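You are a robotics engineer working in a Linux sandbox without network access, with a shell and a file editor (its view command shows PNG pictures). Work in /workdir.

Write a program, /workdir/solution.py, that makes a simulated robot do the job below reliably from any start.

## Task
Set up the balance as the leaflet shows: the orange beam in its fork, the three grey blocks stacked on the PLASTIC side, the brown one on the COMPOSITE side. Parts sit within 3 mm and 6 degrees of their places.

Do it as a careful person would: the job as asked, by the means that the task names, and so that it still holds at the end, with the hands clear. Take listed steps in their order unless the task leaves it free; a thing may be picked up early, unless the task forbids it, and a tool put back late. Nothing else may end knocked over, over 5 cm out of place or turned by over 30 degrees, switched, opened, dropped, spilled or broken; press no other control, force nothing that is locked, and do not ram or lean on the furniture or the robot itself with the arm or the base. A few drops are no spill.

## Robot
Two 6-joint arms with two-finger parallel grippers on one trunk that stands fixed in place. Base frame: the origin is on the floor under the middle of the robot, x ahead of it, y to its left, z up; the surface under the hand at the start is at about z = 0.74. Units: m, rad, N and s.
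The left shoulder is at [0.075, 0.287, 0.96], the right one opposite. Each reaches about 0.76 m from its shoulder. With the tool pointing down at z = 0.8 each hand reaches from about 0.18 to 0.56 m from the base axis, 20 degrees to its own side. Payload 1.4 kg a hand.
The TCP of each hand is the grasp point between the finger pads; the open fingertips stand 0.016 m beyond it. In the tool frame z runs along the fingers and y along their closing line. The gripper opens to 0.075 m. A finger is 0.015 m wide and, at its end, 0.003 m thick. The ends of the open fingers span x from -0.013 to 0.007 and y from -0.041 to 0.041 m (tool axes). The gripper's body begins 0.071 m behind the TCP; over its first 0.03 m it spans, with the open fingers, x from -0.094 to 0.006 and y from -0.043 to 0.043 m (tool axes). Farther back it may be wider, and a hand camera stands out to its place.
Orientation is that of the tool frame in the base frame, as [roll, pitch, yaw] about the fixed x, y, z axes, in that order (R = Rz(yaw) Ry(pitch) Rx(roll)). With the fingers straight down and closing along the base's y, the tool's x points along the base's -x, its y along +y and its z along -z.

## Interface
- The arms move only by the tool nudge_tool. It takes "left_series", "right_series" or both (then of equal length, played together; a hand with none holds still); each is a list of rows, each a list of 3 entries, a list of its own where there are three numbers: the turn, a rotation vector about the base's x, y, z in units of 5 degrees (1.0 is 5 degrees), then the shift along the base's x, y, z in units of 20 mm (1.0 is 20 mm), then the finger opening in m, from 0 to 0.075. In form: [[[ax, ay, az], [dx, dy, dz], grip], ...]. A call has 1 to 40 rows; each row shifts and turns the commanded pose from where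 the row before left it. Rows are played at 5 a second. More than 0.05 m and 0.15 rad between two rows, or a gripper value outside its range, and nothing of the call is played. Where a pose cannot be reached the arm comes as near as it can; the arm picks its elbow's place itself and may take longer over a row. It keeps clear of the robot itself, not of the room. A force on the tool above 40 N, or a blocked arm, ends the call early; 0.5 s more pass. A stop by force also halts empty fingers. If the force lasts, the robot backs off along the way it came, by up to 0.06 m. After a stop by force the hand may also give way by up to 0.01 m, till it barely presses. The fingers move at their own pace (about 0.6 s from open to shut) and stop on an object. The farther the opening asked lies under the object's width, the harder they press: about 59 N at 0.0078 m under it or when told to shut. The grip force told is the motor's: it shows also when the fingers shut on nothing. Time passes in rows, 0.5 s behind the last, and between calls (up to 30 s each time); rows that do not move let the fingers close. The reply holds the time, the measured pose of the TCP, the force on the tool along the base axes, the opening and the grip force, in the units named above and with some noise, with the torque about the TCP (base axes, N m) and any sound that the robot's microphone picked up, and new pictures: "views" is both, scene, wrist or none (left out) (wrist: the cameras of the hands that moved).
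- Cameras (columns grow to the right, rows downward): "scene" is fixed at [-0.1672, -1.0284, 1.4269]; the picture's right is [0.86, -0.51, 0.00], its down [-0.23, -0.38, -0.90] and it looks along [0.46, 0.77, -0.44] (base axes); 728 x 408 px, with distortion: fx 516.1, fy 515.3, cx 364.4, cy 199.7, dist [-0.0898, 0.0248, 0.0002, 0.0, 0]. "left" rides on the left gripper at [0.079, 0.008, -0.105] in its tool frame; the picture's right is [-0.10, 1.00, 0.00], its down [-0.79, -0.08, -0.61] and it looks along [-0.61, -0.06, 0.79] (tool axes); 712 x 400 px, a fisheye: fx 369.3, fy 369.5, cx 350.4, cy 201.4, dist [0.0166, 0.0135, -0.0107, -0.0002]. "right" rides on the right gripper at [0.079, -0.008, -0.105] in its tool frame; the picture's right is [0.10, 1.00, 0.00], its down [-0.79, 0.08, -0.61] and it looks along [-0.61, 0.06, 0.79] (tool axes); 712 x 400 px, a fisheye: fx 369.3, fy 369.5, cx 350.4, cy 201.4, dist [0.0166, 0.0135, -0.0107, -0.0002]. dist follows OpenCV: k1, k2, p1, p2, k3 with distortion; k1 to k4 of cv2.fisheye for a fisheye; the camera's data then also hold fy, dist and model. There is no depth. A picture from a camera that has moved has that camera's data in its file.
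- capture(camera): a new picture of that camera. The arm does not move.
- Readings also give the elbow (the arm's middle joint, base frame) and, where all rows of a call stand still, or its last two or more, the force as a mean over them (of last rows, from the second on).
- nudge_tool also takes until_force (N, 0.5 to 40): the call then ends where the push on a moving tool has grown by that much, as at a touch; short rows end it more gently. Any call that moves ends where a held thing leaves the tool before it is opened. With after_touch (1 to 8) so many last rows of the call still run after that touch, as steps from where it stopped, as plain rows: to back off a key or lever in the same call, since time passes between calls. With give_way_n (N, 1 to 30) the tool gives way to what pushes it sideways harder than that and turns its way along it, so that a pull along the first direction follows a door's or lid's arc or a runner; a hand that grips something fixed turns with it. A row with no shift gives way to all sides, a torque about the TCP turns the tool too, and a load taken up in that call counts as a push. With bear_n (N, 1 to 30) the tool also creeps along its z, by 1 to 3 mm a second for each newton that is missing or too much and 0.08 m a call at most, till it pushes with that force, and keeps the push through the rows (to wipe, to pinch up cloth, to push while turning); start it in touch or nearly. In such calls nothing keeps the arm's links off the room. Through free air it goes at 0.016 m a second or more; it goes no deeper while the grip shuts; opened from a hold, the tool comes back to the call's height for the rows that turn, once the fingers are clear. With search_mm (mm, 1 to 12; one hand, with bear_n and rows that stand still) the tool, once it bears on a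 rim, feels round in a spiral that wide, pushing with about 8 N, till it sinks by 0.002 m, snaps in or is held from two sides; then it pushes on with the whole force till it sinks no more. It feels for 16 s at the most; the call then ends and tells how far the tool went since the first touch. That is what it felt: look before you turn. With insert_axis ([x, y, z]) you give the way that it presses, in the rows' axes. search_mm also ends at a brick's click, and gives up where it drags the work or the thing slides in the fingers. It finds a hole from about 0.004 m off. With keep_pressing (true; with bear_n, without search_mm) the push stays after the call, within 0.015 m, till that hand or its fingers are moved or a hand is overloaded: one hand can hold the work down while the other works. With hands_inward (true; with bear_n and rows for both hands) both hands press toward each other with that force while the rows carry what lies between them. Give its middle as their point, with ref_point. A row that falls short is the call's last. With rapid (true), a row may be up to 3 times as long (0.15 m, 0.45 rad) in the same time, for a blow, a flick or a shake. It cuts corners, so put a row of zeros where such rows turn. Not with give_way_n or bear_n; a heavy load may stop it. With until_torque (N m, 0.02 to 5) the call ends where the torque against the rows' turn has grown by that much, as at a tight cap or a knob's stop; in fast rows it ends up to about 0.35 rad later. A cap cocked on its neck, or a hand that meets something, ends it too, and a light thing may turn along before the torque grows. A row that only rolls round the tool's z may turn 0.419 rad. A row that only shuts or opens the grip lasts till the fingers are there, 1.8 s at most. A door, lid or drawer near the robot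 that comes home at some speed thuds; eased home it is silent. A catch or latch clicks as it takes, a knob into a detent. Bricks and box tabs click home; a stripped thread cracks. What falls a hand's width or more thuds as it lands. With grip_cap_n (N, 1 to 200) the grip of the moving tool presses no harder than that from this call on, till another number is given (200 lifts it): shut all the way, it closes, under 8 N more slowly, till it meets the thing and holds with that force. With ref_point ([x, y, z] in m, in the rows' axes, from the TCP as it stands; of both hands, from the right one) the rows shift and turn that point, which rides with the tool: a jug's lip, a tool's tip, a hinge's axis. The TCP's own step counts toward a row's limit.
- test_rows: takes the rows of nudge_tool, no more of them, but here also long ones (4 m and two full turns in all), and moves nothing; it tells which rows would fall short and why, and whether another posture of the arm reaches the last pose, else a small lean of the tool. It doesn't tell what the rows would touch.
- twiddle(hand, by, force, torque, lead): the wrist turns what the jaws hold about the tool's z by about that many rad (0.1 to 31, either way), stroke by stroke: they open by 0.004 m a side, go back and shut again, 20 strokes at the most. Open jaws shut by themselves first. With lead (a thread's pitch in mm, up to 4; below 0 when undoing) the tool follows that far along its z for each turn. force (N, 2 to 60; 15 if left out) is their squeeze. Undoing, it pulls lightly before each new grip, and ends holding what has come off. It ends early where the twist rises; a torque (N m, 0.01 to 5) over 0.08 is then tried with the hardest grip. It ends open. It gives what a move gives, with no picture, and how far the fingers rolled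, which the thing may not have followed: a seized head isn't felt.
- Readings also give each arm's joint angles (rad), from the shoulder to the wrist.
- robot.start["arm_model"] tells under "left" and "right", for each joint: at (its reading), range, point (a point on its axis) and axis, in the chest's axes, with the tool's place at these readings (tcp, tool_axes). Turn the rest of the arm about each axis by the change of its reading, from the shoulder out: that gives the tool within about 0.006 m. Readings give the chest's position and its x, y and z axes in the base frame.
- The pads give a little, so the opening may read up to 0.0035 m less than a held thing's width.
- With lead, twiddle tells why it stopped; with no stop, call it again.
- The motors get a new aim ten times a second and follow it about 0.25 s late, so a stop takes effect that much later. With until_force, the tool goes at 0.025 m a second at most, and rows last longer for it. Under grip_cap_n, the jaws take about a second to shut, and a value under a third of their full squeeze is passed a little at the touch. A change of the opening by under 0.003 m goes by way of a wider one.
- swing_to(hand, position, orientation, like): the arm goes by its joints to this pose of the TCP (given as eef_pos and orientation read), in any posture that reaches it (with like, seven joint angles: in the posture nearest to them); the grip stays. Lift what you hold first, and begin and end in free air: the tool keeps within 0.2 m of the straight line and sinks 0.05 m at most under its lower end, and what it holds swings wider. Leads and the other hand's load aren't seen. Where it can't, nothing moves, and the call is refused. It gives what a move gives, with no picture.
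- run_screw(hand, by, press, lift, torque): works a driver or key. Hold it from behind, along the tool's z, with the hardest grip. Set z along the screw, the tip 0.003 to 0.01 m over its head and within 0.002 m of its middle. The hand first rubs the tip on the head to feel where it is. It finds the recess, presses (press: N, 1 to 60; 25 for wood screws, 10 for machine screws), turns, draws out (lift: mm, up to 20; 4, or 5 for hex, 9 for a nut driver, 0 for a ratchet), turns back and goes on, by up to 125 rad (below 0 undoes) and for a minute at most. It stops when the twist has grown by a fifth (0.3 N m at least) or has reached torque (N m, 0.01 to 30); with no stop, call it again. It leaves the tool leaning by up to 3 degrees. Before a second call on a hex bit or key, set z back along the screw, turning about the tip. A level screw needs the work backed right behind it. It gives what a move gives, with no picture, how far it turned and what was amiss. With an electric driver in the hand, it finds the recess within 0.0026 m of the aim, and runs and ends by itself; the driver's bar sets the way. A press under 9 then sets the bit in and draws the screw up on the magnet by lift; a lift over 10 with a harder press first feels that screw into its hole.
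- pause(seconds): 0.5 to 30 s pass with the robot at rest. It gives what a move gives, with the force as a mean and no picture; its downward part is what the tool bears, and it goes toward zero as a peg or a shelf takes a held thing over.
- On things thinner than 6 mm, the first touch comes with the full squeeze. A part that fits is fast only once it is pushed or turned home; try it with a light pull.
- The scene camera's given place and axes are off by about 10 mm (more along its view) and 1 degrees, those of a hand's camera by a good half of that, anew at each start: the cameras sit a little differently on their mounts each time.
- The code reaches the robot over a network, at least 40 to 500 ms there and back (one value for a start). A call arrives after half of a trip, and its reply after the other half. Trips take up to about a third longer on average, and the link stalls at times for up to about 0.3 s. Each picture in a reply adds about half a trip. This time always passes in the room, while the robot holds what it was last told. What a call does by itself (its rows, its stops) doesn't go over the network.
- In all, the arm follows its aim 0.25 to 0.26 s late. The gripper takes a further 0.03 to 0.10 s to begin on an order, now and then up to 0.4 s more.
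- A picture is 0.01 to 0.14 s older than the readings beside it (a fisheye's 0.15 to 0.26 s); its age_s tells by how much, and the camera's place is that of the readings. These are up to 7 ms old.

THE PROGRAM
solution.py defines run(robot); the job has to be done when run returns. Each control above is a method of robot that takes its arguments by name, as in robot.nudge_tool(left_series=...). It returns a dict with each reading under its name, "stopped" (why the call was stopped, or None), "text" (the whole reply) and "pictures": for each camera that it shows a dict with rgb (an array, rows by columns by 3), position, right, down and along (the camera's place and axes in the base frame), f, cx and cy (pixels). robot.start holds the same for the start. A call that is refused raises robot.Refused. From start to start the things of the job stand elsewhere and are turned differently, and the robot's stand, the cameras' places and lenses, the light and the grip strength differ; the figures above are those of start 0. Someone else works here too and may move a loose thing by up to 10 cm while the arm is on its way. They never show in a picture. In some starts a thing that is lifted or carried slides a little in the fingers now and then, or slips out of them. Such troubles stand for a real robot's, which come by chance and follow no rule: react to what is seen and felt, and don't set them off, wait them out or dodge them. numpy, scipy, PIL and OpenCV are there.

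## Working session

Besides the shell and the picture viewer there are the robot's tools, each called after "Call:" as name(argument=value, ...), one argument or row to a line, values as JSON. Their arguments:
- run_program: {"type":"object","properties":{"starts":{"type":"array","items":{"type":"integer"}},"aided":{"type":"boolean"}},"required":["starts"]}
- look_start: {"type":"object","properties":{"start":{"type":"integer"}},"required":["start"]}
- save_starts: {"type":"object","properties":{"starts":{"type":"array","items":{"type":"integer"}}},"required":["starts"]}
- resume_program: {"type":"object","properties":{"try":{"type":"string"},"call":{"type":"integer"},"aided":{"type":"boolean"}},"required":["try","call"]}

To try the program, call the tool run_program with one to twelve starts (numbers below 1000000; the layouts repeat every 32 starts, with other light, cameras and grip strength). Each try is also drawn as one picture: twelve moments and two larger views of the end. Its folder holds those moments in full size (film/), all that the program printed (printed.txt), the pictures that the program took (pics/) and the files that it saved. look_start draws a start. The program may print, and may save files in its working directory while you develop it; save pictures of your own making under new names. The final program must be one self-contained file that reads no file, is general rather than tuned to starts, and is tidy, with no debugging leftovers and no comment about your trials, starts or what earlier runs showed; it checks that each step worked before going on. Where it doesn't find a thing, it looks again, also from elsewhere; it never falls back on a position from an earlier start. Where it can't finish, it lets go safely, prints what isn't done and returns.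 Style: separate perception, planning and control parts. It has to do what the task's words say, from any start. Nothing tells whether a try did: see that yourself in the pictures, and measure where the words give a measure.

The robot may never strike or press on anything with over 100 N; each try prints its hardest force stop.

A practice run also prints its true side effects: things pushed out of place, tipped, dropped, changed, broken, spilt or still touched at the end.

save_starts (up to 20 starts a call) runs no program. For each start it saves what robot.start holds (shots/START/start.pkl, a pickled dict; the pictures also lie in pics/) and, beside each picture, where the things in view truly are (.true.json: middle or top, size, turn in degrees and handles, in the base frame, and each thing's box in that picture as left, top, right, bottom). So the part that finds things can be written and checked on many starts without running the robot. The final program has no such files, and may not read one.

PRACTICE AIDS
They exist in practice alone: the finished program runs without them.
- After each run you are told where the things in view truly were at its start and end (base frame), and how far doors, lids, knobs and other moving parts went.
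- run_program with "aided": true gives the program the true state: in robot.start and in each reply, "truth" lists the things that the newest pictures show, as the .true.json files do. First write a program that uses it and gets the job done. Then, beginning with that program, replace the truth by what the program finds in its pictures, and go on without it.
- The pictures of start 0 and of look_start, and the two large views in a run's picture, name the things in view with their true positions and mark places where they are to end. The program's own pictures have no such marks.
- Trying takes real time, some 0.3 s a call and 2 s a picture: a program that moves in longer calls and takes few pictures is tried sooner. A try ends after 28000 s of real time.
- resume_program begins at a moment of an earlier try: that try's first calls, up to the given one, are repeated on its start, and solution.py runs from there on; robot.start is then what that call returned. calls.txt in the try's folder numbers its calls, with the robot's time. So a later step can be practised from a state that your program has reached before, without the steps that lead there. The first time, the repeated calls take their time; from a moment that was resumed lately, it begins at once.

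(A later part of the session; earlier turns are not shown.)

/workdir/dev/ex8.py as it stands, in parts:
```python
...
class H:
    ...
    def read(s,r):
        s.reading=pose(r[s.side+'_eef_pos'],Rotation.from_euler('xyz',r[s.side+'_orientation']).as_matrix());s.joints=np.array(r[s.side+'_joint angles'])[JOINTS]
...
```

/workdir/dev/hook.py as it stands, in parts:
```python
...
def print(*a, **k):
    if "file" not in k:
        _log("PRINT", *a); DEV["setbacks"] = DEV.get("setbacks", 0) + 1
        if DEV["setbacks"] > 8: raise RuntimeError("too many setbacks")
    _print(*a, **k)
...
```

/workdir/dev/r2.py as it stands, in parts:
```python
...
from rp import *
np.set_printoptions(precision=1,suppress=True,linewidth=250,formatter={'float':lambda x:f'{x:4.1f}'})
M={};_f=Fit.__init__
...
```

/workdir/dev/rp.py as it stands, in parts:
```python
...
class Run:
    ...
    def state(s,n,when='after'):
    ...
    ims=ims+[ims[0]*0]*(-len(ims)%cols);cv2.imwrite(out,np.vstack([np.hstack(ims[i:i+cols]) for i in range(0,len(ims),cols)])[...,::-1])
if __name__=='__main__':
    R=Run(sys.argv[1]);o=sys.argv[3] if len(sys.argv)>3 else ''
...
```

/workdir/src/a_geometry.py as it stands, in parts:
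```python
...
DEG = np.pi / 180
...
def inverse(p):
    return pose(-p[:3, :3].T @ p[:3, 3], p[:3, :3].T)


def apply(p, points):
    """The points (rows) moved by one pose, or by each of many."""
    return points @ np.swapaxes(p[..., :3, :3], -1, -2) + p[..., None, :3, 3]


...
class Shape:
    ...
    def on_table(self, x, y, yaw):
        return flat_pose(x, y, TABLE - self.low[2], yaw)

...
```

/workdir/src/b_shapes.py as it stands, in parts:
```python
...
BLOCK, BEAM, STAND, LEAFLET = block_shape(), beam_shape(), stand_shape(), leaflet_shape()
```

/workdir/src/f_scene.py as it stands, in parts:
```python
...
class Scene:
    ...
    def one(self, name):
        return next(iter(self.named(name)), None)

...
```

Call:
run_program(
  starts=[0,1,2,3,5,10,13,24],
  aided=true,
)

```text
start 0: the program ran to its end; ended at 400 s after 257 calls; force stops 0; side effects: balance composite is still touched; picture: runs/016_start0/film.png
truly, at the start (base frame, m): orange beam middle [0.529, 0.431, 0.781], turned -164.0 degrees; plastic block middle [0.392, 0.015, 0.75], turned 25.0 degrees; plastic block middle [0.405, -0.225, 0.75], turned -157.0 degrees; plastic block middle [0.386, 0.178, 0.75], turned -74.0 degrees; composite block middle [0.431, -0.35, 0.75], turned 138.0 degrees; balance leaflet middle [0.646, -0.245, 0.873], turned -90.0 degrees; balance stand middle [0.527, 0.14, 0.796], turned -90.0 degrees
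truly, at the end (base frame, m): orange beam middle [0.526, 0.14, 0.807], turned 90.0 degrees; plastic block middle [0.392, 0.015, 0.75], turned 25.0 degrees; plastic block middle [0.405, -0.225, 0.75], turned -157.0 degrees; plastic block middle [0.386, 0.178, 0.75], turned -74.0 degrees; composite block middle [0.526, 0.02, 0.794], turned -90.0 degrees; balance stand middle [0.527, 0.14, 0.796], turned -90.0 degrees; balance leaflet middle [0.646, -0.245, 0.873], turned -90.0 degrees
truly, parts that move: vice jaw slides from 0 (shut) to 80 (open) mm: -0 at the start, -0 to -0 on the way, -0 at the end; vice screw bar turns from 0 (shut) to 200 (open) degrees: -0 at the start, -0 to -0 on the way, -0 at the end
Setback: the brown would not go to its place.
Setback: the brown would not go to its place.
Setback: the brown would not go to its place.
Setback: the brown would not go to its place.
Setback: the brown would not go to its place.
Setback: the brown would not go to its place.
Setback: the brown would not go to its place.
Setback: the brown would not go to its place.
ile "solution.py", line 1546, in run
    Job(robot).work()
    ~~~~~~~~~~~~~~~^^
  File "solution.py", line 1537, in work
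    print(f"Setback: {setback}.")
    ~~~~~^^^^^^^^^^^^^^^^^^^^^^^^
  File "solution.py", line 1559, in print
    if DEV["setbacks"] > 8: raise RuntimeError("too many setbacks")
                            ^^^^^^^^^^^^^^^^^^^^^^^^^^^^^^^^^^^^^^^
RuntimeError: too many setbacks

calls 257 time 399.7 placed 1

start 1: the program ran to its end; ended at 821 s after 423 calls; force stops 0; side effects: none; picture: runs/016_start1/film.png
truly, at the start (base frame, m): orange beam middle [0.681, 0.388, 0.781], turned -50.0 degrees; plastic block middle [0.493, -0.167, 0.75], turned 158.0 degrees; plastic block middle [0.557, -0.442, 0.75], turned -75.0 degrees; plastic block middle [0.489, -0.059, 0.75], turned 70.0 degrees; composite block middle [0.497, -0.286, 0.75], turned -127.0 degrees; balance stand middle [0.627, 0.04, 0.796], turned -90.0 degrees; balance leaflet middle [0.736, -0.348, 0.873], turned -89.0 degrees
truly, at the end (base frame, m): orange beam middle [0.61, 0.041, 0.807], turned -96.0 degrees; plastic block middle [0.493, -0.167, 0.75], turned 158.0 degrees; plastic block middle [0.557, -0.442, 0.75], turned -75.0 degrees; plastic block middle [0.489, -0.059, 0.75], turned 70.0 degrees; composite block middle [0.497, -0.286, 0.75], turned -127.0 degrees; balance stand middle [0.613, 0.041, 0.796], turned -95.0 degrees; balance leaflet middle [0.736, -0.348, 0.873], turned -89.0 degrees
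truly, parts that move: vice jaw slides from 0 (shut) to 80 (open) mm: -0 at the start, -0 to -0 on the way, -0 at the end
Setback: the right camera does not show the beam where it should be.
Setback: the right camera does not show the beam where it should be.
Setback: the right camera does not show the beam where it should be.
Setback: the right camera does not show the beam where it should be.
Setback: the right camera does not show the beam where it should be.
Setback: the right camera does not show the beam where it should be.
Setback: the right camera does not show the beam where it should be.
Setback: the right camera does not show the beam where it should be.
ile "solution.py", line 1546, in run
    Job(robot).work()
    ~~~~~~~~~~~~~~~^^
  File "solution.py", line 1537, in work
    print(f"Setback: {setback}.")
    ~~~~~^^^^^^^^^^^^^^^^^^^^^^^^
  File "solution.py", line 1559, in print
    if DEV["setbacks"] > 8: raise RuntimeError("too many setbacks")
                            ^^^^^^^^^^^^^^^^^^^^^^^^^^^^^^^^^^^^^^^
RuntimeError: too many setbacks

calls 423 time 819.7 placed 0

start 2: the program ran to its end; ended at 1286 s after 780 calls; force stops 0; side effects: balance beam is still touched; picture: runs/016_start2/film.png
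truly, at the start (base frame, m): orange beam middle [0.641, 0.389, 0.781], turned 127.0 degrees; plastic block middle [0.439, -0.108, 0.75], turned 102.0 degrees; plastic block middle [0.495, -0.351, 0.75], turned 34.0 degrees; plastic block middle [0.44, 0.038, 0.75], turned -117.0 degrees; composite block middle [0.45, -0.211, 0.75], turned -88.0 degrees; balance stand middle [0.577, -0.01, 0.796], turned -90.0 degrees
truly, at the end (base frame, m): orange beam middle [0.553, -0.004, 0.833], turned 103.0 degrees; plastic block middle [0.439, -0.108, 0.75], turned 102.0 degrees; plastic block middle [0.495, -0.351, 0.75], turned 34.0 degrees; plastic block middle [0.427, 0.036, 0.75], turned -120.0 degrees; composite block middle [0.45, -0.211, 0.75], turned -88.0 degrees; balance stand middle [0.546, -0.01, 0.796], turned -78.0 degrees
truly, parts that move: vice jaw slides from 0 (shut) to 80 (open) mm: -0 at the start, -0 to -0 on the way, -0 at the end
Setback: the right camera does not show the stand where it should be.
Setback: the right camera does not show the stand where it should be.
Setback: the right arm was stopped (stopped in row 7 (right hand): the arm was blocked; the commanded pose is now the measured one).
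Setback: the right arm was stopped (stopped in row 7 (right hand): the arm was blocked; the commanded pose is now the measured one).
Setback: the right arm was stopped (stopped in row 7 (right hand): the arm was blocked; the commanded pose is now the measured one).
Setback: the right arm was stopped (stopped in row 7 (right hand): the arm was blocked; the commanded pose is now the measured one).
Setback: the right arm was stopped (stopped in row 7 (right hand): the arm was blocked; the commanded pose is now the measured one).
Setback: the right arm was stopped (stopped in row 7 (right hand): the arm was blocked; the commanded pose is now the measured one).
ile "solution.py", line 1546, in run
    Job(robot).work()
    ~~~~~~~~~~~~~~~^^
  File "solution.py", line 1537, in work
    print(f"Setback: {setback}.")
    ~~~~~^^^^^^^^^^^^^^^^^^^^^^^^
  File "solution.py", line 1559, in print
    if DEV["setbacks"] > 8: raise RuntimeError("too many setbacks")
                            ^^^^^^^^^^^^^^^^^^^^^^^^^^^^^^^^^^^^^^^
RuntimeError: too many setbacks

calls 780 time 1285.8 placed 0

start 3: the program ran to its end; ended at 521 s after 276 calls; force stops 0; side effects: balance composite is still touched; picture: runs/016_start3/film.png
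truly, at the start (base frame, m): orange beam middle [0.475, 0.303, 0.781], turned -47.0 degrees; plastic block middle [0.426, -0.354, 0.75], turned 169.0 degrees; plastic block middle [0.327, -0.203, 0.75], turned 133.0 degrees; plastic block middle [0.314, 0.025, 0.75], turned -107.0 degrees; composite block middle [0.373, -0.553, 0.75], turned 81.0 degrees; balance stand middle [0.477, -0.06, 0.796], turned -90.0 degrees; balance leaflet middle [0.596, -0.445, 0.873], turned -90.0 degrees
truly, at the end (base frame, m): orange beam middle [0.476, -0.059, 0.807], turned -90.0 degrees; plastic block middle [0.426, -0.354, 0.75], turned 169.0 degrees; plastic block middle [0.327, -0.203, 0.75], turned 133.0 degrees; plastic block middle [0.314, 0.025, 0.75], turned -107.0 degrees; composite block middle [0.474, -0.18, 0.793], turned 90.0 degrees; balance stand middle [0.477, -0.06, 0.796], turned -90.0 degrees; balance leaflet middle [0.596, -0.445, 0.873], turned -90.0 degrees
truly, parts that move: vice jaw slides from 0 (shut) to 80 (open) mm: -0 at the start, -0 to -0 on the way, -0 at the end
Setback: the brown would not go to its place.
Setback: the brown would not go to its place.
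Setback: the brown would not go to its place.
Setback: the brown would not go to its place.
Setback: the brown would not go to its place.
Setback: the brown would not go to its place.
Setback: the brown would not go to its place.
Setback: the brown would not go to its place.
ile "solution.py", line 1546, in run
    Job(robot).work()
    ~~~~~~~~~~~~~~~^^
  File "solution.py", line 1537, in work
    print(f"Setback: {setback}.")
    ~~~~~^^^^^^^^^^^^^^^^^^^^^^^^
  File "solution.py", line 1559, in print
    if DEV["setbacks"] > 8: raise RuntimeError("too many setbacks")
                            ^^^^^^^^^^^^^^^^^^^^^^^^^^^^^^^^^^^^^^^
RuntimeError: too many setbacks

calls 276 time 520.7 placed 1

start 5: the program ran to its end; ended at 476 s after 222 calls; force stops 0; side effects: balance composite is still touched; picture: runs/016_start5/film.png
truly, at the start (base frame, m): orange beam middle [0.543, 0.328, 0.781], turned 179.0 degrees; plastic block middle [0.33, -0.175, 0.75], turned 2.0 degrees; plastic block middle [0.386, -0.512, 0.75], turned 162.0 degrees; plastic block middle [0.32, -0.06, 0.75], turned -178.0 degrees; composite block middle [0.427, -0.301, 0.75], turned 14.0 degrees; balance stand middle [0.477, -0.06, 0.796], turned -90.0 degrees; balance leaflet middle [0.596, -0.445, 0.873], turned -90.0 degrees
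truly, at the end (base frame, m): orange beam middle [0.476, -0.06, 0.807], turned 90.0 degrees; plastic block middle [0.33, -0.175, 0.75], turned 2.0 degrees; plastic block middle [0.386, -0.512, 0.75], turned 162.0 degrees; plastic block middle [0.32, -0.06, 0.75], turned -178.0 degrees; composite block middle [0.477, -0.18, 0.795], turned 90.0 degrees; balance stand middle [0.477, -0.06, 0.796], turned -90.0 degrees; balance leaflet middle [0.596, -0.445, 0.873], turned -90.0 degrees
Setback: the brown would not go to its place.
Setback: the brown would not go to its place.
Setback: the brown would not go to its place.
Setback: the brown would not go to its place.
Setback: the brown would not go to its place.
Setback: the brown would not go to its place.
Setback: the brown would not go to its place.
Setback: the brown would not go to its place.
ile "solution.py", line 1546, in run
    Job(robot).work()
    ~~~~~~~~~~~~~~~^^
  File "solution.py", line 1537, in work
    print(f"Setback: {setback}.")
    ~~~~~^^^^^^^^^^^^^^^^^^^^^^^^
  File "solution.py", line 1559, in print
    if DEV["setbacks"] > 8: raise RuntimeError("too many setbacks")
                            ^^^^^^^^^^^^^^^^^^^^^^^^^^^^^^^^^^^^^^^
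RuntimeError: too many setbacks

calls 222 time 475.6 placed 1

start 10: the program ran to its end; ended at 1101 s after 595 calls; force stops 0; side effects: none; picture: runs/016_start10/film.png
truly, at the start (base frame, m): orange beam middle [0.543, 0.472, 0.781], turned -66.0 degrees; plastic block middle [0.501, -0.165, 0.75], turned 126.0 degrees; plastic block middle [0.53, -0.275, 0.75], turned -131.0 degrees; plastic block middle [0.492, 0.134, 0.75], turned 80.0 degrees; composite block middle [0.499, 0.013, 0.75], turned -64.0 degrees; balance stand middle [0.627, 0.09, 0.796], turned -90.0 degrees
truly, at the end (base frame, m): orange beam middle [0.627, 0.092, 0.808], turned -90.0 degrees; plastic block middle [0.615, 0.301, 0.75], turned 89.0 degrees; plastic block middle [0.519, 0.221, 0.75], turned -20.0 degrees; plastic block middle [0.626, 0.219, 0.789], turned 90.0 degrees; composite block middle [0.626, -0.032, 0.772], turned -90.0 degrees; balance stand middle [0.627, 0.09, 0.796], turned -90.0 degrees; vice jaw middle [0.233, -0.68, 0.95], slid to -0.0 (shut 0.0, open 0.08); vice screw bar middle [0.158, -0.68, 0.926], turned to -0.0 degrees (shut 0.0, open 200.0)
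truly, parts that move: vice jaw slides from 0 (shut) to 80 (open) mm: -0 at the start, -0 to -0 on the way, -0 at the end; vice screw bar turns from 0 (shut) to 200 (open) degrees: -0 at the start, -0 to -0 on the way, -0 at the end
Setback: the brown would not go to its place.
Setback: the brown would not go to its place.
Setback: the brown would not go to its place.
Setback: the brown would not go to its place.
Setback: the fingers did not close on the grey.
Setback: the fingers did not close on the grey.
Setback: the left camera does not show the grey where it should be.
Setback: the left camera does not show the grey where it should be.
ile "solution.py", line 1546, in run
    Job(robot).work()
    ~~~~~~~~~~~~~~~^^
  File "solution.py", line 1537, in work
    print(f"Setback: {setback}.")
    ~~~~~^^^^^^^^^^^^^^^^^^^^^^^^
  File "solution.py", line 1559, in print
    if DEV["setbacks"] > 8: raise RuntimeError("too many setbacks")
                            ^^^^^^^^^^^^^^^^^^^^^^^^^^^^^^^^^^^^^^^
RuntimeError: too many setbacks

calls 595 time 1099.9 placed 2

start 13: the program ran to its end; ended at 436 s after 247 calls; force stops 0; side effects: balance composite is still touched; picture: runs/016_start13/film.png
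truly, at the start (base frame, m): orange beam middle [0.462, 0.349, 0.781], turned 170.0 degrees; plastic block middle [0.34, -0.147, 0.75], turned -142.0 degrees; plastic block middle [0.34, -0.409, 0.75], turned -65.0 degrees; plastic block middle [0.31, 0.151, 0.75], turned -165.0 degrees; composite block middle [0.34, -0.279, 0.75], turned 110.0 degrees; balance stand middle [0.477, 0.04, 0.796], turned -90.0 degrees; balance leaflet middle [0.571, -0.348, 0.873], turned -89.0 degrees
truly, at the end (base frame, m): orange beam middle [0.477, 0.04, 0.807], turned 90.0 degrees; plastic block middle [0.34, -0.147, 0.75], turned -142.0 degrees; plastic block middle [0.34, -0.409, 0.75], turned -65.0 degrees; plastic block middle [0.31, 0.151, 0.75], turned -165.0 degrees; composite block middle [0.476, -0.08, 0.793], turned 90.0 degrees; balance stand middle [0.477, 0.04, 0.796], turned -90.0 degrees; balance leaflet middle [0.571, -0.348, 0.873], turned -89.0 degrees
truly, parts that move: vice jaw slides from 0 (shut) to 80 (open) mm: -0 at the start, -0 to -0 on the way, -0 at the end; vice screw bar turns from 0 (shut) to 200 (open) degrees: -0 at the start, -0 to -0 on the way, -0 at the end
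Setback: the brown would not go to its place.
Setback: the brown would not go to its place.
Setback: the brown would not go to its place.
Setback: the brown would not go to its place.
Setback: the brown would not go to its place.
Setback: the brown would not go to its place.
Setback: the brown would not go to its place.
Setback: the brown would not go to its place.
ile "solution.py", line 1546, in run
    Job(robot).work()
    ~~~~~~~~~~~~~~~^^
  File "solution.py", line 1537, in work
    print(f"Setback: {setback}.")
    ~~~~~^^^^^^^^^^^^^^^^^^^^^^^^
  File "solution.py", line 1559, in print
    if DEV["setbacks"] > 8: raise RuntimeError("too many setbacks")
                            ^^^^^^^^^^^^^^^^^^^^^^^^^^^^^^^^^^^^^^^
RuntimeError: too many setbacks

calls 247 time 436.2 placed 1

start 24: the program ran to its end; ended at 589 s after 323 calls; force stops 0; side effects: balance plastic2 is still touched; picture: runs/016_start24/film.png
truly, at the start (base frame, m): orange beam middle [0.517, 0.421, 0.781], turned 122.0 degrees; plastic block middle [0.461, -0.151, 0.75], turned 34.0 degrees; plastic block middle [0.486, -0.46, 0.75], turned 102.0 degrees; plastic block middle [0.436, 0.04, 0.75], turned 133.0 degrees; composite block middle [0.415, -0.284, 0.75], turned -12.0 degrees; balance stand middle [0.577, 0.04, 0.796], turned -90.0 degrees; balance leaflet middle [0.696, -0.345, 0.873], turned -90.0 degrees
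truly, at the end (base frame, m): orange beam middle [0.576, 0.042, 0.808], turned 90.0 degrees; plastic block middle [0.461, -0.151, 0.75], turned 34.0 degrees; plastic block middle [0.486, -0.46, 0.75], turned 102.0 degrees; plastic block middle [0.575, 0.169, 0.813], turned 90.0 degrees; composite block middle [0.576, -0.081, 0.772], turned -90.0 degrees; balance stand middle [0.577, 0.04, 0.796], turned -90.0 degrees; vice jaw middle [0.182, -0.73, 0.95], slid to -0.0 (shut 0.0, open 0.08); vice screw bar middle [0.108, -0.73, 0.926], turned to -0.0 degrees (shut 0.0, open 200.0); balance leaflet middle [0.696, -0.345, 0.873], turned -90.0 degrees
truly, parts that move: vice jaw slides from 0 (shut) to 80 (open) mm: -0 at the start, -0 to -0 on the way, -0 at the end; vice screw bar turns from 0 (shut) to 200 (open) degrees: -0 at the start, -0 to -0 on the way, -0 at the end
Setback: the brown would not go to its place.
Setback: the brown would not go to its place.
Setback: the grey would not go to its place.
Setback: the grey would not go to its place.
Setback: the grey would not go to its place.
Setback: the grey would not go to its place.
Setback: the grey would not go to its place.
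Setback: the grey would not go to its place.
ile "solution.py", line 1546, in run
    Job(robot).work()
    ~~~~~~~~~~~~~~~^^
  File "solution.py", line 1537, in work
    print(f"Setback: {setback}.")
    ~~~~~^^^^^^^^^^^^^^^^^^^^^^^^
  File "solution.py", line 1559, in print
    if DEV["setbacks"] > 8: raise RuntimeError("too many setbacks")
                            ^^^^^^^^^^^^^^^^^^^^^^^^^^^^^^^^^^^^^^^
RuntimeError: too many setbacks

calls 323 time 589.1 placed 2
```

```bash
cd /workdir; cat > dev/L.sh <<'E'
#!/bin/bash
# L.sh RUN lo hi [grep-v pattern]
awk -v lo=$2 -v hi=$3 '$1+0>=lo && $1+0<=hi' /workdir/runs/$1/log.txt | grep -Ev "${4:-ZZZ}" | sed -E 's/^ *([0-9]+) +[0-9.]+ /\1 /; s/ +/ /g; s/\[ /[/g; s/ [0-9.]+s( |$)/ /; s/ aim-read.*//' | cut -c1-230
E
chmod +x dev/L.sh; dev/L.sh 016_start0 18 112
```

```text
18 move [-1.4 0.3 0.7 0.1 -0.2 0.1]
18 fetch the beam in its fork
18 choose_pick left beam at [504.2 473.3 812.1] grasp 0 turned 0 
18 route [267.4 419.9 1004. ] [267.4 419.9 1004. ] [436.1 450.3 911.9] -> [436.1 450.3 861.9] 
21 look l [-1.5 -1.6 -1. 1. 0.4 -0. ] st:0.96/285 be:1.00/248 
22 move [0. -0.1 -0.1 -0. 0.3 -0. ]
23 look l [-0.1 -0.5 0.2 -0. -0.1 -0. ] st:0.96/208 be:1.00/276 
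23 align True [-0.3 -0.4 0.2 0.6 0.3 -0.2] 
24 move [-0.8 -0.6 0.3 0. -0.2 0. ]
25 look l [-0.1 -0.9 0.2 0.1 -0.1 0. ] st:0.99/110 be:1.00/306 
25 align True [-0.8 -1.1 0.5 0.7 0. -0.2] 
25 take left beam 
26 set_grip 0.0 -> 9.7 
27 move [8.2 0.2 6.1 -0. 1.5 -0. ]
28 move [0.4 0.2 0.2 -0.1 0.4 -0.1]
29 look l [1.8 0.4 0.7 -0.2 -0.1 -0.2] st:0.99/161 be:1.00/163 inhand [-1. 0. 1.1 0.3 -0. -0.1]
29 deliver left the beam in its fork
29 route [450.6 453.1 853.2] [450.6 453.1 973.2] [452. 243.8 973.2] -> [511.4 235.2 880.2] 
32 look l [-0.8 3.3 -1.8 -1.5 0.7 0.3] st:0.93/455 be:0.90/164 gr:0.95/186 gr:0.97/120 inhand [-2. -0.2 1.6 -0. -3.2 -0. ]
33 move [-0.8 -1.8 -2. -0.3 0.7 -0.3]
34 look l [-0.2 0.8 0.2 0. -0. -0.1] st:1.00/333 be:1.00/163 gr:0.97/186 gr:0.95/186 inhand [85.5 -0.1 -30.2 0. 0.2 -0.2]
35 move [0. 1.5 1.7 0.2 0.2 0.1]
36 look l [0.2 -0.5 0.6 0.1 0.1 0. ] st:0.95/374 be:1.00/166 gr:0.96/186 gr:0.97/186 inhand [85.6 -0.1 -30.3 -0. 0.2 -0.2]
36 align True [0.1 0.9 0.8 -0.1 0.4 0.2] 
37 move [-0.1 -0.1 0.5 -0.1 -0. -0. ]
38 look l [0.1 0.2 0.2 0.1 0. -0.1] st:0.93/364 be:1.00/166 gr:0.98/186 gr:0.97/186 inhand [85.7 -0.1 -30.4 -0. 0.1 -0.2]
38 align True [-0.1 0. 0.1 -0.3 0.4 0.2] 
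39 move [0.5 -1.3 -1.2 -0.3 0. 0. ]
40 move [-0.6 0.5 -2.5 -0.3 -0.1 0.1]
41 move [-0.5 1.3 3.1 0.4 -0.1 -0. ]
42 look l [0.6 0. -0.1 -0. -0.1 0. ] st:0.96/339 be:1.00/166 gr:0.94/186 gr:0.97/186 inhand [85.7 -0.1 -30.4 -0. 0.1 -0.2]
43 move [-1.1 -0.4 -0.7 0.1 -0.1 0. ]
44 look l [-0.3 0.1 -0.1 -0. 0.1 -0.1] st:0.96/332 be:0.99/167 gr:0.96/186 gr:0.97/186 inhand [85.7 -0.1 -30.4 -0. 0. -0.2]
44 align True [-0.9 -0.3 -0.6 0.2 -0.1 0.4] 
45 move [-0.4 -1.4 -1.2 -0.4 0.1 0. ]
46 move [-0. -0.4 -0.2 -0.4 0. -0.1]
47 look l [-0.1 0.2 -0.5 -0. 0. 0. ] st:0.94/319 be:0.99/166 gr:0.96/186 gr:0.98/186 inhand [85.8 -0.1 -30.3 -0. -0. -0.2]
47 align True [-0.1 -0.2 0.3 -0.5 0.1 -0. ] 
47 release left beam stand 
48 set_grip 27.4 -> 27.7 
49 move [-5. 5. -5.8 -1.8 -0.9 0.4]
50 look l [-1.5 -0.2 0.6 -0. 0. 0.2] st:0.91/433 be:0.96/192 gr:0.97/186 gr:0.96/186 | beam [0.6 -0.7 0.8 0.4 0.2 -0.1]
50 route [516.3 246.8 896.5] [516.3 246.8 896.5] [472.9 190.5 940.7] -> [472.9 190.5 940.7] 
52 look l [-0.3 0.5 -0.5 -0.6 -0.2 0. ] st:0.89/349 be:0.97/336 gr:1.00/84 gr:0.97/173 | beam [-0. -1.3 1.1 0.3 -0.2 -0.1]
52 inspect 1 placed be[-0. -1.3 1.1 0.3 -0.2 -0.1] 
52 fetch the brown block on the COMPOSITE tray
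52 waiting_place [442.9 -313.5 750. ] 0 
52 choose_pick right brown at [437.2 -316.5 750. ] grasp 1 turned -166 
52 route [474.7 189.8 942.1] [474.7 189.8 942.1] [268. 419.3 1002.6] -> [268. 419.3 1002.6] 
53 route [295.8 -359.8 1002.1] [257.1 -350. 1002.1] [406.3 -300. 856.9] -> [446.3 -300.1 806.9] 
56 look r [-0.8 1.7 0.2 0.4 1.3 0. ] br:0.98/161 
57 move [0.2 0.5 -1.1 0. 0.1 -0.1]
58 look r [1. -1.1 0.7 -1.2 -0.2 0.1] br:0.99/142 
58 align True [2.1 -2.4 -0.4 -1. -0.1 0. ] 
59 move [-0.3 0.2 -0.5 -0.1 0.2 0.3]
60 look r [0.5 0. 0.7 -0.2 -0.2 -0. ] br:0.96/142 
60 align True [0.9 -0.2 0.1 -0.3 -0.1 0.3] 
60 take right brown 
61 set_grip 0.0 -> 44.4 
62 move [0.5 0.5 3.5 0.1 -0. -0. ]
63 look r [0. 0. 0. 0. -0. 0.] br:0.93/115 inhand [0.1 -0.3 1.8 -0.4 -1.5 -1.6]
63 deliver right the brown block on the COMPOSITE tray
63 waiting_place [442.9 -313.5 750. ] 0 
63 route [438.8 -313.3 785. ] [398.8 -311.9 815. ] [399.1 -312.3 815. ] -> [439.1 -313.8 788.1] 
65 look r [0.3 1.1 -1.3 0.5 1.7 -0. ] gr:0.99/186 br:1.00/123 inhand [-1.5 -0.3 -8.2 -0.1 0.6 -0.2]
66 move [-0.1 0.5 0.4 -0. -0.1 0.2]
67 look r [0.3 -0.6 1.6 -0.6 -1.8 0. ] gr:0.99/186 br:1.00/123 inhand [-1.5 -0.3 -8.2 -0.2 0.6 -0.2]
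67 align True [0.4 0.2 -1.1 0.1 -2.3 0.2] 
68 move [-0.2 -0.7 1.1 -0.1 0.1 -0.1]
69 look r [-0.2 -0.2 0.3 -0.2 0. 0. ] gr:0.99/157 br:1.00/123 inhand [-1.5 -0.3 -8.2 -0.2 0.6 -0.2]
69 align True [-0. -0.8 0.8 0.2 0. 0.1] 
69 release right brown 
70 set_grip 55.0 -> 55.0 
71 move [-1.6 0.6 -0.9 0. -0.2 0.1]
72 look r [-0.4 0.4 -1.2 0.9 1.6 -0.1] gr:0.98/186 br:1.00/142 
72 fetch the brown block on the COMPOSITE tray
72 choose_pick right brown at [441.4 -314.3 750. ] grasp 0 turned 0 
72 route [426.8 -313.8 820.3] [426.8 -313.8 820.3] [393.7 -314.4 856.8] -> [393.7 -314.4 806.8] 
75 look r [2.6 1.4 2. -0.6 -0.2 0.3] be:0.96/113 gr:0.98/160 br:1.00/111 | beam [0.2 -0.9 -0. 0. 0.3 0.5]
76 move [-0.1 -0.7 -1.3 -0. -0. -0. ]
77 look r [-0.1 -0.6 -0.7 -0.1 -1. -0. ] gr:1.00/160 br:0.99/142 
78 move [-1.2 -1. 0.6 0.4 -0.5 0. ]
79 look r [-0.1 -0.1 0.3 0. -0. -0. ] gr:0.99/160 br:1.00/142 
79 align True [-1.2 -1.4 0.8 -0.4 -0.5 0.2] 
80 move [1. -0.2 -0.4 -0.3 0.5 -0.1]
81 look r [-0.1 0.1 0. -0.1 0.4 0. ] gr:0.98/154 br:0.99/135 
81 align True [0.8 0.2 -0.4 -0.8 0.3 0. ] 
81 take right brown 
82 set_grip 0.0 -> 44.5 
83 move [6.1 0.5 1.4 -0.1 0.9 0.1]
84 move [1.6 0.1 0.7 -0. 0. 0. ]
85 look r [0.9 -0. 1.4 -0.3 -0.2 0.2] gr:0.96/167 br:1.00/111 inhand [1.3 -0.4 0.6 -0.7 0.1 0.1]
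85 deliver right the brown block on the COMPOSITE tray
85 route [409.6 -313.3 785.7] [369.6 -311.8 835.7] [454.6 27.3 835.7] -> [485.4 52.8 817.1] 
87 look r [-0.5 -0.7 0.4 0.5 -0.3 -0.6] st:0.96/426 be:0.99/321 gr:0.97/34 br:0.94/110 | beam [1. -2. 0.7 0.5 0. -0.2] inhand [1.2 -0.5 0.8 -0.8 0.1 0.2]
88 move [-0.9 -0.2 -1.1 0. 0.3 0.1]
89 look r [-0.4 -0.3 -0.5 -0. 0.1 -0. ] st:0.97/404 be:0.91/265 br:0.86/109 | beam [0.9 -1.5 0.3 0.4 0.1 -0. ] load [-1.6 -0.5 24.8 0. 1. 0.2] inhand [1.3 -0.4 0.6 -0.3 -0.3 0.1]
89 align True [-1.6 -0.5 -0.2 0. 1. 0.2] 
89 put_in_tray right brown beam 
90 move [2.8 0.6 1.5 0.1 -0.4 -0.2]
91 move [0.6 0.5 0. 0.1 0.1 0.1]
92 look r [1.3 0.3 1. -0. 0.1 -0. ] st:0.97/421 be:0.97/258 br:0.93/109 | beam [0.9 -1.6 0.3 0.5 0.1 -0. ] load [-0.8 2.2 14.2 4.1 4.1 -0.1] inhand [1.7 -0.5 0.2 -0.8 0.1 0.3]
92 align True [0.7 0.7 -1.5 -0.3 -0.2 -0.1] 
93 move [-1.6 -0.3 1.6 -0.3 -0. -0. ]
94 move [-0.8 -1.8 -0.5 -0.1 0.2 -0.2]
95 move [1.5 0.4 -0.7 -0.1 -0.1 -0.2]
96 look r [-0.7 0.3 -0.4 -0.1 0. -0. ] st:0.97/408 be:0.97/246 br:0.87/110 | beam [1.1 -1.7 0.6 0.4 0.7 0.3] load [3.6 -1. 7.4 4. 3.9 -0.3] inhand [2.2 -0.3 -0.5 -0.5 0.3 0.3]
97 move [1.1 -1.3 1.6 0.1 0.3 0.1]
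98 look r [-0.3 -0.5 -0.3 0.3 -0.1 0.1] st:0.97/416 be:0.97/223 br:0.89/90 | beam [1.1 -1.5 0.6 0.3 4. -0.2] load [3.2 -0.6 0.9 0.3 0.4 0. ] inhand [2.5 -0.3 -0.8 -0.5 0.4 0.3]
99 move [1.4 -1.8 1.9 -0.2 -0. -0.3]
100 look r [-0.2 -0.1 -0. -0. 0. 0. ] st:0.96/416 be:0.97/224 br:0.87/90 | beam [1.1 -1.5 0.6 0.3 4. -0.2] load [3.4 -0.4 0.9 0.3 0.3 -0.1] inhand [2.6 -0.3 -1. -0.4 0.4 0.3]
101 move [2.4 -1.1 1.8 -0.3 -0.9 -0.4]
102 look r [-0. -0.4 -0. 0.1 -0. -0. ] st:0.96/409 be:0.95/223 br:0.90/90 | beam [0.9 -1.5 0.7 1.4 4. -0.5] load [3.4 -0.2 0.6 -0.2 0.5 0. ] inhand [2.6 -0.3 -1. -0.5 0.3 0.4]
103 move [2.7 -0.7 2.3 0. 0.1 -0. ]
103 PRINT Setback: the brown would not go to its place.
103 recover
104 deliver right the brown block on the COMPOSITE tray
104 route [484.3 55.6 807. ] [453.7 29.9 822. ] [451.1 30.1 822. ] -> [481.7 55.9 809.5] 
106 look r [1.1 -0.1 1.5 -0.4 -0.1 -0.1] st:0.96/420 be:0.92/302 gr:0.95/40 br:0.90/111 | beam [0.1 -1.6 0.1 0.5 1. -0.3] load [-35.6 -19.9 31.2 3.4 -0.4 -0.2] inhand [1.1 -0.3 0.9 -0.8 0.2 -0.1]
107 move [-0.1 0.9 -0.4 0.2 0.2 0.2]
108 look r [-0.8 0.8 -1.3 0. -0. 0.1] st:0.98/415 be:0.97/262 br:0.90/110 | beam [0.4 -2. 0.4 0.4 0.8 -0.5] load [1. 2.3 25.3 0.5 -0.1 0.4] inhand [1.3 -0.5 0.6 -0.7 0.1 0.1]
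108 align True [1. 2.3 0.3 0.5 -0.1 0.4] 
108 put_in_tray right brown beam 
109 move [0.3 1.1 1.3 -0.1 -0.4 0.1]
110 move [0.9 0.5 1.4 0.1 0.1 -0.1]
111 look r [0.4 0.1 0.3 0. 0.1 -0. ] st:0.98/429 be:0.90/269 br:0.92/111 | beam [0.4 -2. 0.4 0.3 0.8 -0.6] load [0. 2. 16.4 4.1 4. 0.2] inhand [1.7 -0.5 0.2 -0.9 0.2 0.3]
112 move [-0.8 -1. -2. -0.1 0.2 0. ]
```

```bash
cd /workdir && python dev/rp.py 016_start0 "[98]"
```

```text
(no output)
```

View /tmp/a.png

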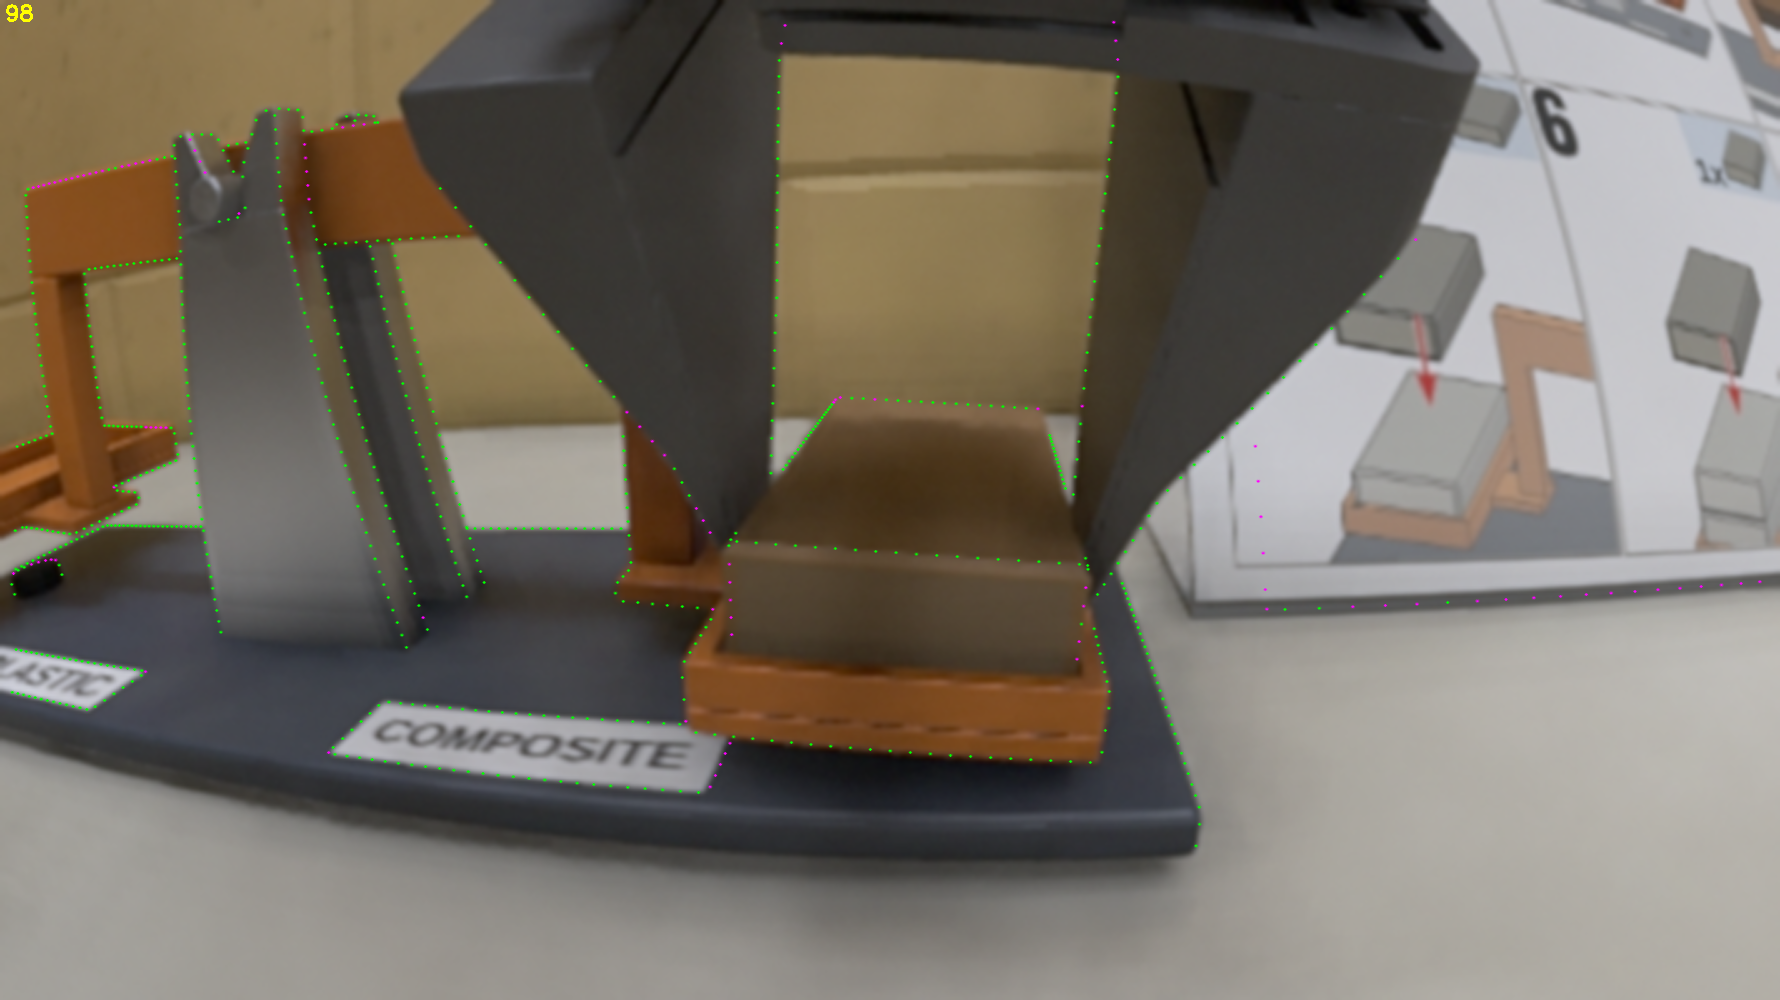

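```bash
cd /workdir && dev/L.sh 016_start1 18 100 "move|route"
```

```text
18 fetch the beam in its fork
18 choose_pick left beam at [716.7 342.2 812.1] grasp 4 turned 180 
21 look l [-0.9 -7.6 -1.6 1.5 -0. 0.6] be:0.99/161 
23 look l [-0.1 0.4 -0.1 -0.1 0. 0.1] be:0.99/135 
23 align True [-0.8 -0.3 0.2 -0.1 0.3 0.1] 
25 look l [-0.3 -0.7 0.6 -0. -0.1 -0.5] be:0.98/108 
27 look l [0. -0. -0.1 0. 0. -0.2] be:0.96/111 
27 align True [0.6 0.2 -0.1 -0.1 -0.7 -0.5] 
27 take left beam 
28 set_grip 0.0 -> 21.5 
31 look l [0. 0. 0. 0. -0. -0.] be:0.91/94 inhand [-0.4 -0.4 0.3 0.1 0.1 0.1]
31 deliver left the beam in its fork
34 look l [-2.3 0.7 1. -0.2 1.4 0.6] st:0.98/454 be:0.91/105 inhand [-0.7 -0.4 0.5 0.4 0.3 0.1]
38 look l [-0.5 0.9 0.9 -0.2 -0.1 -0. ] st:0.96/425 be:0.90/105 inhand [-0.8 -0.4 0.5 0.3 0.4 0.1]
38 align True [0.5 0.8 -0. -0.1 0.3 0.1] 
40 look l [-0.3 -0.1 0.5 -0. 0.1 -0. ] st:0.95/379 be:0.99/89 inhand [-0.8 0.2 -1.8 0.1 2.8 0.4]
42 look l [0.1 0.4 -0.2 -0. 0. -0. ] st:0.95/389 be:0.99/89 inhand [-0.5 0.3 -2.2 0. 2.9 0.4]
42 align True [1.1 1.3 1. -0.2 -0.1 -0.4] 
44 look l [-0.3 0. 0. -0. 0. -0. ] st:0.96/308 be:1.00/80 inhand [-0.4 0.3 -2.3 -0. 2.9 0.3]
44 align True [0.5 0.9 1.6 -0.3 0.1 -0.2] 
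47 look l [-0.1 -0.4 0.1 -0. -0.1 0.1] st:0.97/302 be:0.99/70 inhand [-0.4 0.3 -2.3 -0. 2.9 0.3]
47 align True [-0.1 0.2 -0.9 -0.2 0.1 -0.1] 
47 release left beam stand 
48 set_grip 39.0 -> 38.6 
51 look l [1.1 0.5 -0.5 -0.1 0.4 0. ] st:0.92/300 gr:0.78/23 be:0.99/117 | beam [0.5 -1.5 0.1 -0. 0.3 -1.4]
53 look l [1.8 -1.4 -1.3 -0. -0.2 -0.3] st:0.92/389 gr:1.00/95 be:0.99/353 br:0.95/186 gr:0.99/186 le:0.90/115 | beam [-0.2 -3.4 1.3 0.3 0. -1.1]
53 inspect 0 placed be[-0.2 -3.4 1.3 0.3 0. -1.1] 
53 fetch the beam in its fork
53 choose_pick left beam at [656.1 -6.7 839.5] grasp 4 turned 0 
56 look l [-0.4 1.3 -0.5 0. 0.1 0.4] st:0.98/378 gr:0.97/80 be:0.91/156 | beam [-1.1 -4.9 1.4 0.5 0.1 -0.9]
58 look l [0.1 0. 1.2 -0.1 -0.1 -0.1] st:0.93/323 be:0.97/115 | beam [-0. -2.6 0.2 -0.1 0.2 -1.3]
58 align True [1. 0.9 -2.7 -0.5 0. -0. ] 
61 look l [-0.6 -0. 0.4 0. -0. -0.1] st:0.98/291 be:0.98/89 | beam [-1. -3.3 0.2 0.4 -0.1 -1.2]
61 align True [-1.3 0.4 1.4 -0. -0.1 0.3] 
61 take left beam 
62 set_grip 0.0 -> 21.9 
66 look l [1.4 -2.4 1.8 0.4 0.6 -0.1] st:0.99/402 be:0.96/103 inhand [-0.9 0.3 1. 0.4 -0.8 0.4]
66 deliver left the beam in its fork
68 look l [-1. 0.2 -0.6 0. 0. -0. ] st:0.98/360 be:0.97/104 inhand [-0.9 0.3 0.9 0.4 -0.9 0.4]
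70 look l [-0.4 1.5 0.3 -0.2 -0.1 -0.1] st:0.96/425 be:1.00/105 inhand [-0.8 0.3 0.9 0.5 -0.9 0.3]
70 align True [1.5 0.3 2.1 0.2 0. -0.1] 
72 look l [-0.2 0. 0.2 -0. -0. 0. ] st:0.96/375 be:1.00/106 inhand [-0.7 0.3 0.8 0.5 -0.8 0.3]
72 align True [1.3 0. -0.2 0.2 0.1 -0.3] 
74 look l [-0.1 -0.2 0.2 0. 0. 0. ] st:0.96/307 be:0.96/97 inhand [-0.7 0.3 0.9 0.4 -0.8 0.3]
74 align True [-0.8 -1. -0.3 -0. 0.2 -0.2] 
76 look l [0.2 -0.1 -0. -0.1 0. 0. ] st:0.99/292 be:0.97/86 inhand [-0.7 0.4 0.8 0.6 -0.8 0.3]
76 align True [-0.6 -0.5 0.2 0.4 0.4 -0.2] 
76 release left beam stand 
77 set_grip 39.0 -> 38.5 
80 look l [0.2 0.8 -0.4 -0.2 -0. 0. ] st:0.90/332 gr:0.89/28 be:0.97/126 | beam [0.7 -1.1 -0.2 -0. 0.2 -1.6]
82 look l [-0.1 -0.9 -1.4 -0.1 -0.4 -0.6] st:0.91/385 gr:1.00/95 be:0.97/354 br:0.95/186 gr:0.99/186 | beam [-0.2 -3.4 1.4 0.3 0.1 -1.1]
82 inspect 0 placed be[-0.2 -3.4 1.4 0.3 0.1 -1.1] 
82 fetch the beam in its fork
82 choose_pick left beam at [656.1 -6.7 839.6] grasp 4 turned 0 
85 look l [0. 0.7 0.1 0.1 0.6 0.7] st:0.97/381 gr:0.96/77 be:0.97/153 | beam [-0.9 -4.5 1.3 0.6 0.2 -1. ]
87 look l [0.1 0.4 1.2 -0. -0.1 0. ] st:0.92/320 be:0.98/114 | beam [-0. -2.6 0.1 0.1 0.2 -1.3]
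87 align True [2. 0.6 -0.5 -0.4 0.7 0.5] 
89 look l [-0.6 0.1 0.6 -0. -0. -0.1] st:0.99/284 be:0.99/87 | beam [-0.9 -3.1 0.1 0. -0. -1.3]
89 align True [-0.1 -1.6 -0.2 -0.2 0.1 1. ] 
89 take left beam 
90 set_grip 0.0 -> 21.8 
94 look l [0.4 -3.3 0.4 0.4 0.5 -0. ] st:0.96/412 be:0.96/102 inhand [-0.6 0.3 -0.1 0.4 -1.1 0.3]
94 deliver left the beam in its fork
96 look l [-0.6 1.2 0.1 -0. -0.1 -0.2] st:0.98/386 be:0.98/104 inhand [-0.4 0.3 -0.1 0.4 -1.2 0.3]
99 look l [0.4 1.7 0.7 -0.3 -0. -0. ] st:0.94/428 be:1.00/105 inhand [-0.2 0.3 -0.2 0.5 -1.3 0.3]
```

```bash
cd /workdir && cat > dev/ev.py <<'E'
"""estimate minus truth, in the stand's frame, for the logged looks"""
from rp import *
np.set_printoptions(precision=1,suppress=True,linewidth=250,formatter={'float':lambda x:f'{x:4.1f}'})
KEY={'stand':'stand','beam':'beam','brown':'composite','grey':'plastic'}
def errors(sc,truth,last):
    for t in truth or []:
        if 'stand' in t['name']: last['stand']=t
    S=last.get('stand');out={}
    if S is None or sc.one('stand') is None: return out
    W=STAND.on_table(*S['centre'][:2],S['yaw']*DEG)
    for t in sc.present:
        if t.name in('stand','leaflet'): continue
        c=[x for x in truth or [] if KEY[t.name] in x['name']]
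        if not c: continue
        p=apply(inverse(sc.one('stand').pose)@t.pose,np.array([[0,0,-0.031 if t.name=='beam' else 0]]))[0]
        e=min((p-apply(inverse(W),np.array([x['centre']]))[0] for x in c),key=np.linalg.norm)*1e3
        if np.linalg.norm(e)<40: out[t]=e
    return out
if __name__=='__main__':
    R=Run(sys.argv[1]);lo,hi=eval(sys.argv[2]);last={}
    for o in R.obs:
        if o['n']>hi: break
        if o['n']<lo:
            for t in o['truth'] or []:
                if 'stand' in t['name']: last['stand']=t
            continue
        sc,h=R.state(o['n']);E=errors(sc,o['truth'],last)
        print(o['n'],o['side'][0],' '.join(f"{t.name[:2]}{'H' if t.parent is h.tool else ''}{e}" for t,e in E.items() if t.parent is not None and sc.things.index(t) in o['seen']))
E
python dev/ev.py 016_start1 28,75; python dev/ev.py 016_start0 28,112
```

```text
31 l beH[-2.7 -2.6  2.6]
34 l beH[-1.8 -4.5  1.2]
38 l beH[-1.7 -4.2  1.2]
40 l beH[-1.0 -0.1 -0.1]
42 l beH[-0.8  0.1  0.2]
44 l beH[-0.5 -0.3 -0.2]
47 l beH[-0.1  0.1 -0.2]
51 l be[ 0.3  1.5  0.3]
53 l be[-0.2 -0.2  1.5]
56 l be[-1.2 -1.6  1.6]
58 l be[-0.1  0.3  0.4]
61 l be[-0.9 -0.1  0.4]
66 l beH[-1.0 -1.1  0.4]
68 l beH[-0.8 -0.9  0.0]
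70 l beH[-0.5 -0.6  0.3]
72 l beH[-0.7 -0.9 -0.0]
74 l beH[-0.9 -1.0 -0.1]
29 l beH[-1.0 -1.0  0.9]
32 l beH[-1.6  0.4  3.7]
34 l beH[-0.5  0.7  1.3]
36 l beH[-1.1 -0.2  1.0]
38 l beH[-1.3 -0.1  1.3]
42 l beH[-1.0  0.4  1.3]
44 l beH[-0.8  0.8  1.6]
47 l beH[-1.2  0.5  1.0]
50 l be[-0.5  0.5  1.0]
52 l be[-0.9 -0.1  1.3]
56 r 
58 r 
60 r 
63 r brH[ 3.9 -0.7  0.8]
65 r brH[ 2.1  0.0  1.1]
67 r brH[ 2.8  0.5 -0.1]
69 r brH[ 2.8 -0.1 -1.2]
72 r 
75 r be[-1.0  0.1  0.2]
77 r 
79 r 
81 r 
85 r brH[ 1.5  0.8 -1.4]
87 r be[-0.0 -0.7  1.0] brH[-0.2  0.1 -0.8]
89 r be[-0.1 -0.3  0.5] brH[ 0.3  0.1  0.1]
92 r be[-0.1 -0.3  0.5] brH[ 0.7  1.0 -0.4]
96 r be[ 0.8 -0.5  0.8] brH[ 0.5  1.9 -0.3]
98 r be[ 1.0 -1.3 -0.1] brH[ 0.4  1.6 -0.9]
100 r be[ 1.0 -1.3 -0.1] brH[ 0.2  1.7 -0.9]
102 r be[ 0.8 -0.8  0.0] brH[ 0.8  2.4  0.0]
106 r be[-0.4 -0.4  0.3] brH[ 0.3  0.2 -0.4]
108 r be[-0.0 -0.8  0.6] brH[ 0.6  0.1  0.1]
111 r be[-0.1 -0.8  0.6] brH[ 0.8  1.1 -0.7]
```

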